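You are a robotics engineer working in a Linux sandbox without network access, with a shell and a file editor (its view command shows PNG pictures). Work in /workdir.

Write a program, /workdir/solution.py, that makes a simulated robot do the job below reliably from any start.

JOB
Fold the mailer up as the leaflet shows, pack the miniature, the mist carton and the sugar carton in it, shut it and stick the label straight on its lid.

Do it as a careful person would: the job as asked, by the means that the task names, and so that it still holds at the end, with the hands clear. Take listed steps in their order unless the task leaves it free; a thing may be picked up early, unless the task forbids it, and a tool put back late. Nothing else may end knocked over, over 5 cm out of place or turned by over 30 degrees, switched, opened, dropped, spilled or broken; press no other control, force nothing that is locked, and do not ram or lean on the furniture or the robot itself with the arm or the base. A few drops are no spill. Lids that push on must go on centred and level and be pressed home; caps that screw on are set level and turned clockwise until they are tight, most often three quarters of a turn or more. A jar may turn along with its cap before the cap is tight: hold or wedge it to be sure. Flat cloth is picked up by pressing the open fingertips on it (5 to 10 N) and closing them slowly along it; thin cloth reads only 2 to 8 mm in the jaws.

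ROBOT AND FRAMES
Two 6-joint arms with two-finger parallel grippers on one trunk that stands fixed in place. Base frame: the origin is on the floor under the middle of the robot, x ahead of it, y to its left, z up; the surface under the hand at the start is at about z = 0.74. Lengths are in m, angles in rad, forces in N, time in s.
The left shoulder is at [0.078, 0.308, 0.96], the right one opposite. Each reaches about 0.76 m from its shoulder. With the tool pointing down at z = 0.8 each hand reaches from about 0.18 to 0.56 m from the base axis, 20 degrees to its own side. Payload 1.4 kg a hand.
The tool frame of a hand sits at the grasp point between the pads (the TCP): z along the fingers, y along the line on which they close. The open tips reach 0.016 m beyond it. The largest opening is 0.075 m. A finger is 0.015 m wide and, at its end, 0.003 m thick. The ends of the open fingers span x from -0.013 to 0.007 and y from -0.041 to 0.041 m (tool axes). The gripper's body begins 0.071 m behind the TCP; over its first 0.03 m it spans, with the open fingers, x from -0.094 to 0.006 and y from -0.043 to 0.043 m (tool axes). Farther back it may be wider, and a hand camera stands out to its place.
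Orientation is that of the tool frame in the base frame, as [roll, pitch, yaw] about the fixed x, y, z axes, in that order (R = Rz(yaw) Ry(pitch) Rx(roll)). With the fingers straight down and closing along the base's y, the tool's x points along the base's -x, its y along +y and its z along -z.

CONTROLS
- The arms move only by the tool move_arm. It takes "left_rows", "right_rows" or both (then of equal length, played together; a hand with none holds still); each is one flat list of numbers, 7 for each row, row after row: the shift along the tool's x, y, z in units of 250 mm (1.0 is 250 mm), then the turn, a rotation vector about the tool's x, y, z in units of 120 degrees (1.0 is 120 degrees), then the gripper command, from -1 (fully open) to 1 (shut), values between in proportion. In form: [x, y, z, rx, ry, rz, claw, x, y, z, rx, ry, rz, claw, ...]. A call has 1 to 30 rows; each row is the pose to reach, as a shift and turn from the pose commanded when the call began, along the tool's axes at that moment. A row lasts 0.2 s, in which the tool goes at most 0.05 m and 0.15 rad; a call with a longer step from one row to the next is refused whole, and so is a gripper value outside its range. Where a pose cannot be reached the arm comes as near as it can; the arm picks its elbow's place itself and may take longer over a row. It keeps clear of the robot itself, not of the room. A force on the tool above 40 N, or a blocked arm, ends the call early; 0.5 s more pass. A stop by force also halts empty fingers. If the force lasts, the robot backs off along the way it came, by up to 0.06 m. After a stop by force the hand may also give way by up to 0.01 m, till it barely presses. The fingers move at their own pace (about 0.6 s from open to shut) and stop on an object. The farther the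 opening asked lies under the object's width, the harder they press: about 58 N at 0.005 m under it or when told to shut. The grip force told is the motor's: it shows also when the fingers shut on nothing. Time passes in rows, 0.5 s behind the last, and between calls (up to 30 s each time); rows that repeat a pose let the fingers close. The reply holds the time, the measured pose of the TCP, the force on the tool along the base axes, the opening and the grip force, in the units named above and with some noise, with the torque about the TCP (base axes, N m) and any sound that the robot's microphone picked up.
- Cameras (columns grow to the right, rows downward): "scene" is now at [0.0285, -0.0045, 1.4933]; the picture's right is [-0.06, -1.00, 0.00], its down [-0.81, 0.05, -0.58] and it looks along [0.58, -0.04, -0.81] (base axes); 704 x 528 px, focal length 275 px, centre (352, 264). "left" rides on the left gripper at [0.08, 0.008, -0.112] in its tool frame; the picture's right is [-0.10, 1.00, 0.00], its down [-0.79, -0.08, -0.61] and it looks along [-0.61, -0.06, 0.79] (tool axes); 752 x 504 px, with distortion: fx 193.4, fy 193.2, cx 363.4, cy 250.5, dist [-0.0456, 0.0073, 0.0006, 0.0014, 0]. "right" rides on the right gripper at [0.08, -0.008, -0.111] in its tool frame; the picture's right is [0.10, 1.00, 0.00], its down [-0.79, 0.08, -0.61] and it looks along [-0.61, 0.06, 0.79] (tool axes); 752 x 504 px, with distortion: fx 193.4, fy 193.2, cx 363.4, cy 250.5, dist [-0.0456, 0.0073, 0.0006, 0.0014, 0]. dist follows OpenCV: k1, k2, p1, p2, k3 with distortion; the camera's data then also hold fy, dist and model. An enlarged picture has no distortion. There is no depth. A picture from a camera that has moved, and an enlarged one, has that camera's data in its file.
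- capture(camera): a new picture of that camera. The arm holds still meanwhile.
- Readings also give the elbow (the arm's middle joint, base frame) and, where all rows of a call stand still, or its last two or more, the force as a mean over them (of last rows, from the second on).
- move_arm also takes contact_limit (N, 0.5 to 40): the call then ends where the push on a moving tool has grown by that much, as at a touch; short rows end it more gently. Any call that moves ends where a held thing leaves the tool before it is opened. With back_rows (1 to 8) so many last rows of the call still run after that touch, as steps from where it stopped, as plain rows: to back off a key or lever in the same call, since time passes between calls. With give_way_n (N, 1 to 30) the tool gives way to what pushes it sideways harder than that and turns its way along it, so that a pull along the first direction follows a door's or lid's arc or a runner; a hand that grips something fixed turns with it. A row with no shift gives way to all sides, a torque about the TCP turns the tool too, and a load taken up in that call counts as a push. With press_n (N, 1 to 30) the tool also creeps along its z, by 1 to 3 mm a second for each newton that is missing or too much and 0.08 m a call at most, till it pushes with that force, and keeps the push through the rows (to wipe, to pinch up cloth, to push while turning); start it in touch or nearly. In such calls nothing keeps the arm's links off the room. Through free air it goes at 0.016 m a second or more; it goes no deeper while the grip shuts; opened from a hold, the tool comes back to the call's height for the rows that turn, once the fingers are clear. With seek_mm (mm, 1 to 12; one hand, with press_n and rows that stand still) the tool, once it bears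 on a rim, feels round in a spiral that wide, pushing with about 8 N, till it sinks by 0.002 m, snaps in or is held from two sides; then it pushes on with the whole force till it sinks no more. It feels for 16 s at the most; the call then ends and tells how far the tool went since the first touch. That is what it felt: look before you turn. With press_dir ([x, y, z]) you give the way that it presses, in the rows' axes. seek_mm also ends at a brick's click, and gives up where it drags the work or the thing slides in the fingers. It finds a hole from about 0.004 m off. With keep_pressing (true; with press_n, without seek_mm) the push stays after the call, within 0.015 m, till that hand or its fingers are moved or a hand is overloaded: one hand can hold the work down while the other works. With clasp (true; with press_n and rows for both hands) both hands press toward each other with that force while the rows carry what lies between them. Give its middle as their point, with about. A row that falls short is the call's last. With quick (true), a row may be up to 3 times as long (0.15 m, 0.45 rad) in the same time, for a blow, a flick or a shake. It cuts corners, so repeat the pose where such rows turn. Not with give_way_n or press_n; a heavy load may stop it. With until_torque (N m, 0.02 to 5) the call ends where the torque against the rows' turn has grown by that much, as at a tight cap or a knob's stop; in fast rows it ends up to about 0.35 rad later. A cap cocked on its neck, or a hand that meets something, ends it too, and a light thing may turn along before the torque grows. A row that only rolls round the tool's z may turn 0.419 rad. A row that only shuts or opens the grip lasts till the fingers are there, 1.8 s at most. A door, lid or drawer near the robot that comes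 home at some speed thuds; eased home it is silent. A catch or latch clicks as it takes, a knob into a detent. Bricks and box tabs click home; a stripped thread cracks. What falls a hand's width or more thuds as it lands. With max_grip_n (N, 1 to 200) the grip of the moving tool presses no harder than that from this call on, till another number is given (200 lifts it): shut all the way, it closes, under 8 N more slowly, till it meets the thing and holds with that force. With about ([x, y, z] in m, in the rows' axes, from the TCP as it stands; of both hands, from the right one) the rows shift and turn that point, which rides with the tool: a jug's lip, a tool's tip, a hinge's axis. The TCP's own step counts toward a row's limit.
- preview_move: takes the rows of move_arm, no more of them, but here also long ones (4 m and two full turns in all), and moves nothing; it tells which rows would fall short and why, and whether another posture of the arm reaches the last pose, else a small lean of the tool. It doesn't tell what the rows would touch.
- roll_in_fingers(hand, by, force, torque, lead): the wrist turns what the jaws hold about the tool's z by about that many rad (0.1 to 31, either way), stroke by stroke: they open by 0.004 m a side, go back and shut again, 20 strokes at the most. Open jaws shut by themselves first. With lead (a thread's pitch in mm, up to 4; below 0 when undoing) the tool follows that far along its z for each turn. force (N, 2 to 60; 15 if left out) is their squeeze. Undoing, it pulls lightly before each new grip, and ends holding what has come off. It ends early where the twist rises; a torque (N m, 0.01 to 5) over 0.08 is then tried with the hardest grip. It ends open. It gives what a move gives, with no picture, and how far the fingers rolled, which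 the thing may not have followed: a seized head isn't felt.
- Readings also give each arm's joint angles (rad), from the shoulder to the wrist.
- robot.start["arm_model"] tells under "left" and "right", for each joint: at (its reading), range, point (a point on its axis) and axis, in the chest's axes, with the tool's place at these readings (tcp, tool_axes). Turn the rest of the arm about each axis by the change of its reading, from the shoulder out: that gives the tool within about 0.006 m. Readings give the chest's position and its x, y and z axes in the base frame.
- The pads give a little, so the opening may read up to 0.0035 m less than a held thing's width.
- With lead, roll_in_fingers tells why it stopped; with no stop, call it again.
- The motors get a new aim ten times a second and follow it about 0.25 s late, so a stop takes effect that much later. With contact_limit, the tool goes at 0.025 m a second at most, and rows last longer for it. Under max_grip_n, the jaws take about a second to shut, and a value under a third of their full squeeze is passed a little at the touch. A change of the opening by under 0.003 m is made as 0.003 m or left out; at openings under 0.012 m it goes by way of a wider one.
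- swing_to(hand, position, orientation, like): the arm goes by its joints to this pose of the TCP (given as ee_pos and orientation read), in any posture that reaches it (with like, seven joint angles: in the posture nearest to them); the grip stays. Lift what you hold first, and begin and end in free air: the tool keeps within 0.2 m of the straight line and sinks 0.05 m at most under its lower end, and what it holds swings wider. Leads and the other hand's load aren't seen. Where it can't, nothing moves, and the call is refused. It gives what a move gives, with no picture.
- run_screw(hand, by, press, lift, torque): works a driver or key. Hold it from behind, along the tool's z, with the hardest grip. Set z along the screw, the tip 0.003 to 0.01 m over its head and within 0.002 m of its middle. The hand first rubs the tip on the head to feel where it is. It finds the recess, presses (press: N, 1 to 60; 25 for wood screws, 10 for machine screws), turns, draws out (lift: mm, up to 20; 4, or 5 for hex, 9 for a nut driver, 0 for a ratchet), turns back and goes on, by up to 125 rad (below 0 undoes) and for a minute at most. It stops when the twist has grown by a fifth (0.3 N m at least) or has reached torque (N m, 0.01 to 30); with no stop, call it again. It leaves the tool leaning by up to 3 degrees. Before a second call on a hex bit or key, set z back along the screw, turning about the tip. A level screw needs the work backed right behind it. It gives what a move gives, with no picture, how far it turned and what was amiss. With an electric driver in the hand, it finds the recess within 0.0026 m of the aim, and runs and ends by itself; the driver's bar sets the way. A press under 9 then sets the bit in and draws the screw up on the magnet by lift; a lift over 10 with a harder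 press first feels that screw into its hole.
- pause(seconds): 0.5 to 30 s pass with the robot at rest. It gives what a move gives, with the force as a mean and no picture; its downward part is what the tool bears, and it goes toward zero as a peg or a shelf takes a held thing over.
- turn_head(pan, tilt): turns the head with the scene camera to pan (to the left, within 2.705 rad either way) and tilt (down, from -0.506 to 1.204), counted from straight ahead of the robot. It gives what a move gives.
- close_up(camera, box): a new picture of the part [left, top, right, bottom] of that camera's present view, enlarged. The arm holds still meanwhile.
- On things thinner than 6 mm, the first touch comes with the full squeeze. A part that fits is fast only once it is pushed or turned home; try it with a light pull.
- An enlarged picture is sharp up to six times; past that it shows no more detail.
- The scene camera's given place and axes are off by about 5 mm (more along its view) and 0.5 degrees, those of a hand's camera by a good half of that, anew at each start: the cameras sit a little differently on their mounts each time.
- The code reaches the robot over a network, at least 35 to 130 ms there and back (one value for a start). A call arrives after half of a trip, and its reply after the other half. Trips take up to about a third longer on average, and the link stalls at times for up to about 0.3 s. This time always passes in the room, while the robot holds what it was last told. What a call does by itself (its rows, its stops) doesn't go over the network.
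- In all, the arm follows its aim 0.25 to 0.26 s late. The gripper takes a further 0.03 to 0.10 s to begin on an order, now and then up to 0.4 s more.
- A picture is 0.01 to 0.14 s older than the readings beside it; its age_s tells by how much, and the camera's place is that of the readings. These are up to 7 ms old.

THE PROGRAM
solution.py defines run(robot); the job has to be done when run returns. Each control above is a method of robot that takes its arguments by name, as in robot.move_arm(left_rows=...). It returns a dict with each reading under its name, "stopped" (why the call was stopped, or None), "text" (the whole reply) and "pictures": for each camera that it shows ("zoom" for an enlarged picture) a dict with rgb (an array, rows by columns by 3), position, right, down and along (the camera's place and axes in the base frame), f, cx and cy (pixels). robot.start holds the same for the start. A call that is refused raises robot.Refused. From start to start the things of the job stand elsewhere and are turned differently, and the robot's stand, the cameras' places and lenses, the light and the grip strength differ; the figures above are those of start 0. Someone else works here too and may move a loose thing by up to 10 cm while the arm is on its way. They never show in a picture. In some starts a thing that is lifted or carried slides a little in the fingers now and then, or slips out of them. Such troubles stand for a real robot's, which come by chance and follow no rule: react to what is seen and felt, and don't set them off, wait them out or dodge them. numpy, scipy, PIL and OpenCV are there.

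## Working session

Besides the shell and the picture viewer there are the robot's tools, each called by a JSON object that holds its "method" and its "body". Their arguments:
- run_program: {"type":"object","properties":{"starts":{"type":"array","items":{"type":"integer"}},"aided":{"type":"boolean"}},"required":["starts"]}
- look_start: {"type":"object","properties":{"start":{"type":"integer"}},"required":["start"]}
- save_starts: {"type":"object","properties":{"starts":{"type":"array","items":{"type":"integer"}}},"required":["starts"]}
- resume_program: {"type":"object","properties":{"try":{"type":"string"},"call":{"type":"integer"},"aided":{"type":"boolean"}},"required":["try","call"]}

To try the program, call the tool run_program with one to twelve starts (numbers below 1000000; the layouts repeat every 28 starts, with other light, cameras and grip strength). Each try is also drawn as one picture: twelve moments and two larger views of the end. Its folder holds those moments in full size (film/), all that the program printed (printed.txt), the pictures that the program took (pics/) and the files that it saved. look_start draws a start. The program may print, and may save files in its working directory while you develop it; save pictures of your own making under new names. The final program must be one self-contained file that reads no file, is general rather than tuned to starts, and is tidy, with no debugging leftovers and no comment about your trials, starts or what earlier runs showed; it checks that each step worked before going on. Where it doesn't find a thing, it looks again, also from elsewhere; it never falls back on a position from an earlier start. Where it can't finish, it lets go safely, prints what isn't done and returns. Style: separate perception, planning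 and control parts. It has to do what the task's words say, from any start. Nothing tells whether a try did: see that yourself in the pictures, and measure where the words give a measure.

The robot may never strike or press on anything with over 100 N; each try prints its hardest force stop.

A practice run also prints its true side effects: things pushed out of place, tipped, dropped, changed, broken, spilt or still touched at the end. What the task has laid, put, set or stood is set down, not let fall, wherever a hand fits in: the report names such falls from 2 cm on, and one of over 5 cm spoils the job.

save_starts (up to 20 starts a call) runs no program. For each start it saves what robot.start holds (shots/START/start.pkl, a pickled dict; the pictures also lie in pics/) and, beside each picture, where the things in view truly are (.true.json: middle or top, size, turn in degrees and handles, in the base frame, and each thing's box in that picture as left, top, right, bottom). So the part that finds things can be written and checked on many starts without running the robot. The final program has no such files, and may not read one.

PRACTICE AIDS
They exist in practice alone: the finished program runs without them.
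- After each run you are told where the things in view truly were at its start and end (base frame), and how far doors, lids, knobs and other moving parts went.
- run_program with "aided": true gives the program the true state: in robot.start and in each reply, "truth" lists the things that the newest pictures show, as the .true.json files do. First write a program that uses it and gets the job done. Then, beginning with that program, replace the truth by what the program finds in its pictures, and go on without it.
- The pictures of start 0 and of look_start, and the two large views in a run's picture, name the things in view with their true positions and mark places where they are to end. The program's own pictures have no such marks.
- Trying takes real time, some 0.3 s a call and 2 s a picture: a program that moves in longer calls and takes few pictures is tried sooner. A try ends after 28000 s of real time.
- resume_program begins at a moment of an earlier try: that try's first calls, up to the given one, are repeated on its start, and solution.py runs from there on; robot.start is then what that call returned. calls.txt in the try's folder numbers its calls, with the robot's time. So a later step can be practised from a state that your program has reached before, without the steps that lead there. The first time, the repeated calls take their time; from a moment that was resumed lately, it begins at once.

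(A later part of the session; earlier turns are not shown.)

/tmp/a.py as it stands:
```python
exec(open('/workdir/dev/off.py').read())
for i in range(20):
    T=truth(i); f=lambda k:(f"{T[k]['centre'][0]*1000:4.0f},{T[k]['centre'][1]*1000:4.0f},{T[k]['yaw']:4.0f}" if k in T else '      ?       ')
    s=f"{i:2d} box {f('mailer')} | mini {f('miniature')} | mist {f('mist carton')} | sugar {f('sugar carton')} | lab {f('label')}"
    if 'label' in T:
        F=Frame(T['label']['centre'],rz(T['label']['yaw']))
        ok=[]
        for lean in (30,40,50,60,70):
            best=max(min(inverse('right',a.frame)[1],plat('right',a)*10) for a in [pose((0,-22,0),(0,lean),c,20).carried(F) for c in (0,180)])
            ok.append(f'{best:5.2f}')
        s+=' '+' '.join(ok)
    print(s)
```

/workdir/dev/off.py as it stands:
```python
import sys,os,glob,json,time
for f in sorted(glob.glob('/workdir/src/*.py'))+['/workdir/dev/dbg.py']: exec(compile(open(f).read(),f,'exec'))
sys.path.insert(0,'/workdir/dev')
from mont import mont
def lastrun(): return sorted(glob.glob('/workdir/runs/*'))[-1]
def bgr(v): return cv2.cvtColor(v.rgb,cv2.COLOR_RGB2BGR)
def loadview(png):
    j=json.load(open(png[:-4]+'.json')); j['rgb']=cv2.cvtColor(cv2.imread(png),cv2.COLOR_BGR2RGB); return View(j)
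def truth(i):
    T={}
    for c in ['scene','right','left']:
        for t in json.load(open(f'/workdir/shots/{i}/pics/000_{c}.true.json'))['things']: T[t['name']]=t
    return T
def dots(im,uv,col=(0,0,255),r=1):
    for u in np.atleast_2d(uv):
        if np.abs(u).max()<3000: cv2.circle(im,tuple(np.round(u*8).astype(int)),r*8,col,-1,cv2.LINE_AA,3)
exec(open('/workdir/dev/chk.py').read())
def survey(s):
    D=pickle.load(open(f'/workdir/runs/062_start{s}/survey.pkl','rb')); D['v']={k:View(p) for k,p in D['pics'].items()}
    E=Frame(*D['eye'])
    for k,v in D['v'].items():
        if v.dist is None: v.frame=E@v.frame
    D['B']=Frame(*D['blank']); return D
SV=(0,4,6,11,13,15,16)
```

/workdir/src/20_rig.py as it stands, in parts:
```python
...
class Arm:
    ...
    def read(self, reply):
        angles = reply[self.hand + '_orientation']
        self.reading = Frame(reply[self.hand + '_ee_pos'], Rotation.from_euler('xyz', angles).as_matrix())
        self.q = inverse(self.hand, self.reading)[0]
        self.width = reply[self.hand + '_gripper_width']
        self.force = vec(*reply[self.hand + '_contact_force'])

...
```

```bash
cd /workdir && cat dev/g5.py dev/f3.py dev/f4.py dev/f5.py; cat dev/chk.py | sed -n 1,49p; python /tmp/a.py
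```

```text
def run(robot):
    g = Rig(Spy(robot)); T0 = {t['name']: t for t in robot.start['truth']}
    g.move(speed=0.2, left=[parked('left')], right=[parked('right')])
    g.robot.turn_head(pan=0., tilt=1.1)
    g.look(); T = dict(g.robot.truth); pics = {}
    def store(k, v): pics[k] = dict(rgb=v.rgb, position=v.frame.p, right=v.frame.R[:,0], down=v.frame.R[:,1], along=v.frame.R[:,2], f=v.f[0], fy=v.f[1], cx=v.centre[0], cy=v.centre[1], dist=v.dist)
    store('all', g.overview); store('table', g.look(vec(0.45, 0, TABLE), 1.05))
    for n in ('miniature', 'mist carton', 'sugar carton', 'label'):
        if n in T: store(n, g.look(vec(*T[n]['centre']), 0.22))
    blank, view = find_blank(g); store('blank', view)
    frame, _, hits = fit_camera(view, view.frame, blank, (3, 2), spread=(.005, .01))
    g.eye_error = frame @ view.frame.inverse()
    S = {}
    for hand in HANDS:
        arm, s = g.arms[hand], SIDE[hand]
        middle = vec(np.clip(blank.p[0], 0.35, 0.40), s * np.clip(s * blank.p[1], -0.04, 0.10), TABLE)
        stations = [((0, 80, 160), 0, 0, 0), ((30, 60, 130), 10, 0, -70), ((40, 130, 120), 40, 10, -20), ((-40, 140, 110), 45, 30, 50),
                ((-40, 30, 130), 5, 30, 0), ((-20, -20, 130), 20, 10, 70), ((20, -30, 130), 0, 5, 100), ((-20, 110, 120), -15, -10, 40), ((-50, 90, 110), 0, 0, -80)]
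        sights = []; out = hand[0]
        for k, (place, side, ahead, roll) in enumerate(stations):
            aim = Aim(Frame(middle + mm(*place) * [1, s, 1], rx(-s * side) @ ry(-ahead) @ rz(-s * roll) @ DOWN), OPEN)
            if arm.model.solve(aim.frame)[1] < 0.05: out += ' skip'; continue
            try: g.move(speed=0.18, **{hand: [aim]})
            except Trouble as e: out += ' !!' + str(e)[:60]; continue
            view, mount = g.hand_view(hand); store(f'{hand}{k}', view); S[f'{hand}{k}'] = (arm.true_q, mount.p, mount.R)
            starts = [np.zeros(6)] if len(sights) > 1 else [np.r_[0, 0, 0, v] for v in np.r_[np.zeros((1, 3)), 0.07 * np.eye(3), -0.07 * np.eye(3)]]
            reaches = (16, 10, 6, 4, 3) if len(sights) > 1 else (25, 16, 10, 6, 4, 3)
            frame, edges, hits = max((fit_camera(view, view.frame.nudged(x), blank, reaches) for x in starts), key=lambda fit: fit[2])
            if hits > 90: sights.append((arm.true_q, mount, edges)); arm.refit(sights)
            out += f' {hits}/{np.linalg.norm(frame.p - view.frame.p) * 1000:.0f}'
        print(out, [round(float(np.median(np.abs(e.misfit(arm.model.camera(q, m))))), 1) for q, m, e in sights])
        for n in (('miniature', 'mist carton', 'sugar carton') if hand == 'left' else ('label',)):
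            if n not in T: continue
            c = vec(*T[n]['centre']); d = c - shoulder(hand); d[2] = 0; r = np.linalg.norm(d); az = np.degrees(np.arctan2(d[1], d[0]))
            aim = Aim(Frame(c + vec(0, 0, 0.09) - max(0.02, r - 0.42) * d / r, rz(az) @ ry(-15) @ DOWN), OPEN)
            try: g.move(speed=0.18, **{hand: [aim]})
            except Trouble as e: print(n, str(e)[:60]); continue
            view, mount = g.hand_view(hand); store('h' + n, view); S['h' + n] = (arm.true_q, mount.p, mount.R)
        g.move(speed=0.2, **{hand: [parked(hand)]})
    pickle.dump(dict(pics=pics, T=T, S=S, blank=(blank.p, blank.R), eye=(g.eye_error.p, g.eye_error.R), x={h: a.model.x for h, a in g.arms.items()}), open('survey.pkl', 'wb'))

def run(robot):
    j = Dev(robot); L, R = j.L, j.R
    raise_back_wall(R); j.keep()
    L.rise(110, 40); j.note('L off', R); j.observe(); j.keep()

def run(robot):
    j = Dev(robot); L, R = j.L, j.R
    get_under_side(L, [R.aim.pushing((0,0,0)).shifted(0.042*UP)]); j.observe(); j.keep()
    roll_side(L); j.keep()

def run(robot):
    j = Dev(robot); L, R = j.L, j.R
    j.observe()
    L.go(astride_side(16, 36, y=-15), astride_side(0, 36, y=-15), astride_side(0, 36, y=-15), astride_side(0, 36, -10*UP, y=-15), speed=0.05, max_grip_n=200); j.note('L holds', L)
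    a = R.aim.pushing((0,0,0)); R.go(a, a.opened(16), speed=0.05); j.note('R open', R)
    R.go(a.opened(16).shifted(mm(0,-40,60)), pose((170,-20,150),(30,10)));  j.note('R off', L)
    carry(L, Frame([0.40,0.085,TABLE], rz(-90))); j.note('carried', L); j.observe(); j.keep()
    get_under_side(R, [L.aim.pushing((0,0,0)).shifted(0.035*UP)]); j.observe(); j.keep()
    roll_side(R); j.keep()
from scipy.spatial import cKDTree
def panel_dist(M,name,pts):
    loc=M.place(name).inverse()(pts); poly=PANELS[name][3][:,:2]
    a=poly; b=np.roll(poly,-1,0); d=b-a
    t=np.clip(((loc[:,None,:2]-a)*d).sum(2)/(d*d).sum(1),0,1)
    e=np.linalg.norm(loc[:,None,:2]-a-t[...,None]*d,axis=2).min(1)
    x,y=loc[:,0:1],loc[:,1:2]
    ins=(((a[:,1]>y)!=(b[:,1]>y))&(x<a[:,0]+(y-a[:,1])*d[:,0]/np.where(d[:,1]==0,1e-9,d[:,1]))).sum(1)%2==1
    return np.hypot(np.where(ins,0,e),loc[:,2]-0.0015)-0.0015
def arm_pts(h,aim):
    q,room=inverse(h,aim.frame); _,P,ax=chain(h,q); out=[]
    for a,b,r in ((P[1],P[2],.04),(P[2],P[3],.033),(P[3],P[4],.03),(P[4],P[4]+SIDE[h]*ax[4]*0.085,.03)):
        for s in np.linspace(0,1,8): out.append((*(a+s*(b-a)),r))
    return np.array(out),room,q
def allpts(aim): 
    f,r=hand_points(aim.width); return aim.frame(np.vstack([f,r]))
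def hands_gap(al,ar):
    L=np.vstack([np.c_[allpts(al),np.zeros(len(allpts(al)))],arm_pts('left',al)[0]]); R=np.vstack([np.c_[allpts(ar),np.zeros(len(allpts(ar)))],arm_pts('right',ar)[0]])
    from scipy.spatial.distance import cdist
    return (cdist(L[:,:3],R[:,:3])-L[:,3:]-R[:,3]).min()
def plat(h,a):
    P=np.vstack([np.c_[allpts(a),np.zeros(len(allpts(a)))],arm_pts(h,a)[0][12:]])
    d=np.c_[P[:,0]-0.15,P[:,2]-0.865]
    return (np.where(d.max(1)>0,np.linalg.norm(np.maximum(d,0),axis=1),d.max(1))-P[:,3]).min()
def report(M,tag='',near=6,**aims):
    s=tag
    for h,a in aims.items():
        q,room=inverse(h,a.frame); p=allpts(a); f,r=hand_points(a.width); hi=np.r_[f[:,2]<TIP-0.012,np.ones(len(r),bool)]
        s+=f' | {h[0]} room {room:.2f}'+(f'(J{np.argmin(np.minimum(q-Q_LO,Q_HI-q))+1})' if room<0.15 else '')+f' tbl {(p[hi,2].min()-TABLE)*1000:.0f}'
        if plat(h,cmd(h,a))<0.05: s+=f' PLAT {plat(h,cmd(h,a))*1000:.0f}'
        for n in PANELS:
            d=panel_dist(M,n,p[hi]).min()*1000
            if d<near: s+=f' {n}:{d:.0f}'
    if len(aims)==2: s+=f' | gap {hands_gap(aims["left"],aims["right"])*1000:.0f} cmd {hands_gap(cmd("left",aims["left"]),cmd("right",aims["right"]))*1000:.0f}'
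    print(s)
def draw(M,aims,views=((0,90),(0,0),(90,0)),scale=1000,size=420,out='pics/m.png',centre=(0,30,70)):
    ims=[]
    for az,el in views:
        R=(M.frame.R@rz(az)@rx(90-el)); c=M.frame(mm(*centre)); im=np.full((size,size,3),255,np.uint8)
        def pr(p): q=(p-c)@R; return np.round(np.c_[size/2+q[:,0]*scale,size/2-q[:,1]*scale]).astype(np.int32)
        for n in PANELS: cv2.polylines(im,[pr(M.outline(n))],True,(40,90,150),1,cv2.LINE_AA)
        for a,col in zip(aims,((200,60,0),(0,130,0),(0,0,200),(150,0,150))):
            for u in pr(allpts(a)): cv2.circle(im,tuple(u),1,col,-1)
        ims.append(im)
    return np.hstack(ims)
def cmd(h,a):
    q=inverse(h,a.frame)[0]; tool,P,ax=chain(h,q); return Aim(forward(h,q+np.cross(ax,tool(vec(0,0,TIP))-P)@a.push/STIFFNESS),a.width)
def Bx(x,y=0,yaw=-90): return Frame([x,y,TABLE],rz(yaw))
def rep(B,ang_,tag,near=5,**k): report(Mailer(B,ang_),tag,near=near,**{h:(a.mirrored() if h=='left' else a).carried(B) for h,a in k.items()})
 0 box  472,-188,-115 | mini  372, 128,  23 | mist  470, 213, -78 | sugar  559, 101, -76 | lab  550,-471, -84  1.06  1.04  0.99  0.91  0.62
 1 box  460,  29,-130 | mini  348, 379,  31 | mist  400, 246,-131 | sugar  540, 383, 162 | lab  324,-419, -65  0.53  0.33  0.14 -0.03 -0.21
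 2 box  399, -23,-119 | mini  423, 415,-161 | mist  423, 266,-130 | sugar  566, 301, -48 | lab  473,-344, -83  0.82  0.64  0.50  0.39  0.10
 3 box  383,-100, -86 | mini  369, 195,  48 | mist  461, 336, 161 | sugar  491, 130, -75 | lab  389,-462,-103  0.62  0.45  0.31  0.21 -0.08
 4 box  420, -50, -95 | mini  465, 323, -29 | mist  565, 154,  82 | sugar  587, 311,  28 | lab  551,-352, -90  0.70  0.69  0.67  0.64  0.26
 5 box  425, -45, -96 | mini  374, 265,  -5 | mist  590, 196, -11 | sugar  428, 373, 153 | lab  407,-370,-101  0.48  0.31  0.15  0.05 -0.47
 6 box  391,   4, -79 | mini  311, 311,  66 | mist  449, 299,  33 | sugar  460, 407,  -5 | lab  321,-308,-105  0.25  0.11 -0.02 -0.12 -0.52
 7 box  372, -94, -81 | mini  467, 265, 126 | mist  535, 118, -36 | sugar  367, 403,-176 | lab  418,-403, -61  0.99  0.90  0.72  0.55  0.38
 8 box  329,-158,-113 | mini  333, 326,-147 | mist  526, -19,  43 | sugar  511, 215, -66 | lab  478,-415, -77  1.05  0.90  0.77  0.67  0.50
 9 box  407, -98, -96 | mini  366, 369,  95 | mist  528, 111, 109 | sugar  615, 227, 146 | lab  493,-399, -69  1.15  1.01  0.86  0.72  0.60
10 box  439,-134, -78 | mini  385, 201,  15 | mist  488,  98, -52 | sugar  575, 228,  60 | lab  611,-446,-118  0.82  0.80  0.77  0.72  0.57
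11 box  357, -59,  57 | mini  247, 242, 112 | mist  348, 162, -57 | sugar  371, 279,-129 | lab  270,-424, -57  0.29  0.14  0.01 -0.15 -0.41
12 box  431, -13,-156 | mini  331, 285,  52 | mist  570, 229, -79 | sugar  447, 347,  77 | lab  321,-432, -67  0.52  0.32  0.14 -0.05 -0.21
13 box  528, -81, 136 | mini  613, 236, -25 | mist  600, 396, 134 | sugar  415, 289, -25 | lab  441,-363, -94  0.64  0.46  0.31  0.21 -0.17
14 box  388, -42,-101 | mini  346, 261, 169 | mist  539, 128,-150 | sugar  463, 273,  73 | lab  547,-418, -63  0.97  0.97  0.82  0.67  0.54
15 box  467, -38, -80 | mini  458, 294,-175 | mist  582, 298,  65 | sugar  638, 410,  -8 | lab  384,-379, -93  0.47  0.31  0.17  0.07 -0.32
16 box  246, -65, -89 | mini  422, 177,-100 | mist  470, 319, -76 | sugar  509, 121,  -7 | lab  310,-408, -61  0.42  0.23  0.05 -0.09 -0.26
17 box  290, -65, -95 | mini  416, 206,-114 | mist  286, 259,  -9 | sugar  220, 120,  94 | lab  299,-440, -81  0.42  0.23  0.08 -0.08 -0.26
18 box  381, -32, -90 | mini  473, 344, -97 | mist  583, 349, -86 | sugar  518, 231, 171 | lab  421,-379,-108  0.57  0.40  0.25  0.15 -0.25
19 box  452, -44,-133 | mini  367, 164,  99 | mist  422, 283,-138 | sugar  488, 193,-178 | lab  437,-493, -76  1.10  0.94  0.78  0.62  0.47
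```

```bash
cd /workdir && python - <<'EOF'
exec(open('/workdir/dev/off.py').read())
T=truth(5)
print(list(T)); print(T['mailer']); print([t for k,t in T.items() if 'now' in t][0]); print(T['label']); print(T['miniature'])
EOF
sed -n 31,62p dev/dbg.py; cat dev/f1.py dev/f2.py dev/f6.py | head -50
```

```text
['mailer', 'miniature', 'mailer inside', 'mist carton', 'sugar carton', 'label', 'label feeder', 'mailer right inner wall', 'mailer right wall top', 'mailer right front ear', 'mailer right outer wall', 'mailer right back ear']
{'name': 'mailer', 'centre': [0.425, -0.045, 0.741], 'size': [0.186, 0.093, 0.003], 'yaw': -96.0, 'tilt': 0, 'foot_top_z': [0.74, 0.743], 'box': [97, 236, 187, 267]}
{'name': 'mailer right inner wall', 'centre': [0.405, -0.244, 0.741], 'handles': [[0.403, -0.269, 0.741]], 'moves': 'turns', 'axis': [-1.0, 0.1, 0.0], 'pivot': [0.408, -0.212, 0.741], 'now': -0.0, 'shut_open': [90.0, 0.0], 'box': [53, 240, 104, 266]}
{'name': 'label', 'centre': [0.407, -0.37, 0.815], 'size': [0.048, 0.066, 0.0], 'yaw': -101.0, 'tilt': 0, 'foot_top_z': [0.815, 0.816], 'box': [-22, 269, 27, 289]}
{'name': 'miniature', 'centre': [0.374, 0.265, 0.75], 'size': [0.098, 0.048, 0.02], 'yaw': -5.0, 'tilt': 0, 'foot_top_z': [0.74, 0.76], 'box': [209, 197, 260, 246]}
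def tell(g, h, tag='', F=None):
    a = g.arms[h]; F = (F or Frame()).inverse()
    print(f'#{g.robot.n}', tag, h[0], 'tip', np.round(F(a.tool(vec(0, 0, TIP))) * 1000, 1), 'err', np.round(F.R @ (a.tool(vec(0, 0, TIP)) - a.aim.frame(vec(0, 0, TIP))) * 1000, 1),
          'L', np.round(F.R @ a.load, 1), 'w', a.width)


def keep(g, **extra):
    """Store the state for a resume from this call."""
    st = dict(arms={h: dict(x=a.model.x, lash=a.lash, lead=a.lead, goal=a.goal, command=(a.command.frame.p, a.command.frame.R, a.command.width), aim=(a.aim.frame.p, a.aim.frame.R, a.aim.width, a.aim.push)) for h, a in g.arms.items()},
              eye=(g.eye_error.p, g.eye_error.R), n=g.robot.n, reply={k: v for k, v in g.reply.items() if k not in ('pictures', 'truth', 'text')},
              extra={k: (('F', v.p, v.R) if isinstance(v, Frame) else v) for k, v in extra.items()})
    pickle.dump(st, open(f'state{g.robot.n}.pkl', 'wb'))
    print('kept', g.robot.n)


def restore(robot):
    st = pickle.loads(STATE)
    r = Spy(robot); r.n = st['n']; r.start = st['reply']
    g = Rig(r)
    for h, s in st['arms'].items():
        a = g.arms[h]; a.model.x, a.lash, a.lead, a.goal = s['x'], s['lash'], s['lead'], s['goal']
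        a.command = Aim(Frame(*s['command'][:2]), s['command'][2]); a.aim = Aim(Frame(*s['aim'][:2]), *s['aim'][2:])
    g.eye_error = Frame(*st['eye'])
    g.look()
    return g, {k: (Frame(v[1], v[2]) if isinstance(v, tuple) and v and v[0] == 'F' else v) for k, v in st['extra'].items()}


def tipaim(P, z, xh, w=0., push=(0, 0, 0), finger=0):
    """Fingertip at P (mm), fingers along z, tool x near xh."""
    z = unit(z); x = unit(np.asarray(xh, float) - z * (z @ xh)); R = np.array([x, np.cross(z, x), z]).T
    return Aim(Frame(np.asarray(P, float) / 1000 - R @ vec(0, finger * (w / 2 + 0.0015), TIP), R), w, push)
def sd(d): return np.sin(np.radians(d))

def run(robot):
    j = Dev(robot); L, R = j.L, j.R
    slide(R, Frame([0.40, 0.0, TABLE], rz(-90))); j.note('slid', R); j.observe()
    R.press((35, 0), (20, 0), 20); j.keep()
    fold_back_ear(L); j.observe()
    R.press((45, 20), (22, 0), 20); j.keep()
    fold_front_wall(L); j.observe(); j.keep()

def run(robot):
    j = Dev(robot); L, R = j.L, j.R
    L.rise(110)
    R.press((140, 0), (5, 0), 15)
    fold_front_ear(L); j.observe(); j.keep()
    R.rise(110); R.go(pose((200, 0, 140), (20, 0)))
    L.press((35, 0), (20, 0), 20)
    fold_back_ear(R); j.observe(); j.keep()
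    L.press((140, 0), (5, 0), 15)
    fold_front_ear(R); j.observe(); j.keep()
    R.go(pose((160, 0, 140), (20, 0)))
    grip_front_wall(L); j.observe(); j.note('held', L); j.keep()
    raise_back_wall(R); j.keep()

def run(robot):
    j = Dev(robot); L, R = j.L, j.R; j.hide = ('riw','rwt','row','liw','lwt','low','lfe','rfe','lbe','rbe'); note = j.note; x = 86
    R.go(*(over_flap(a, l) for l, a in ((-20,55),(-10,66),(0,80),(12,95),(24,107),(34,114),(42,117))), speed=0.06); note('A', R)
    R.follow([on_lid(l, b, 43, 5, 3.5) for l, b in ((46,10),(51,15),(56,19),(61,22))], 4)
    j.keep()
    R.follow([on_lid(l, 12, w, 6) for l, w in ((63,58),(68,64))], 4)
    L.go(on_side_top(x), on_side_top(x + 30, 30), speed=0.06); note('off', L)
    R.follow([on_lid(l, 12, 68, 7) for l in (76,83,90)], 5)
    for f in (12, 20):
        R.go(on_lid(90, 12, 68, f), speed=0.04); note(f, R)
    j.keep()
    R.rise(130); note('free', R, L)
    j.rig.robot.pause(seconds=10); note('later'); j.keep()
```

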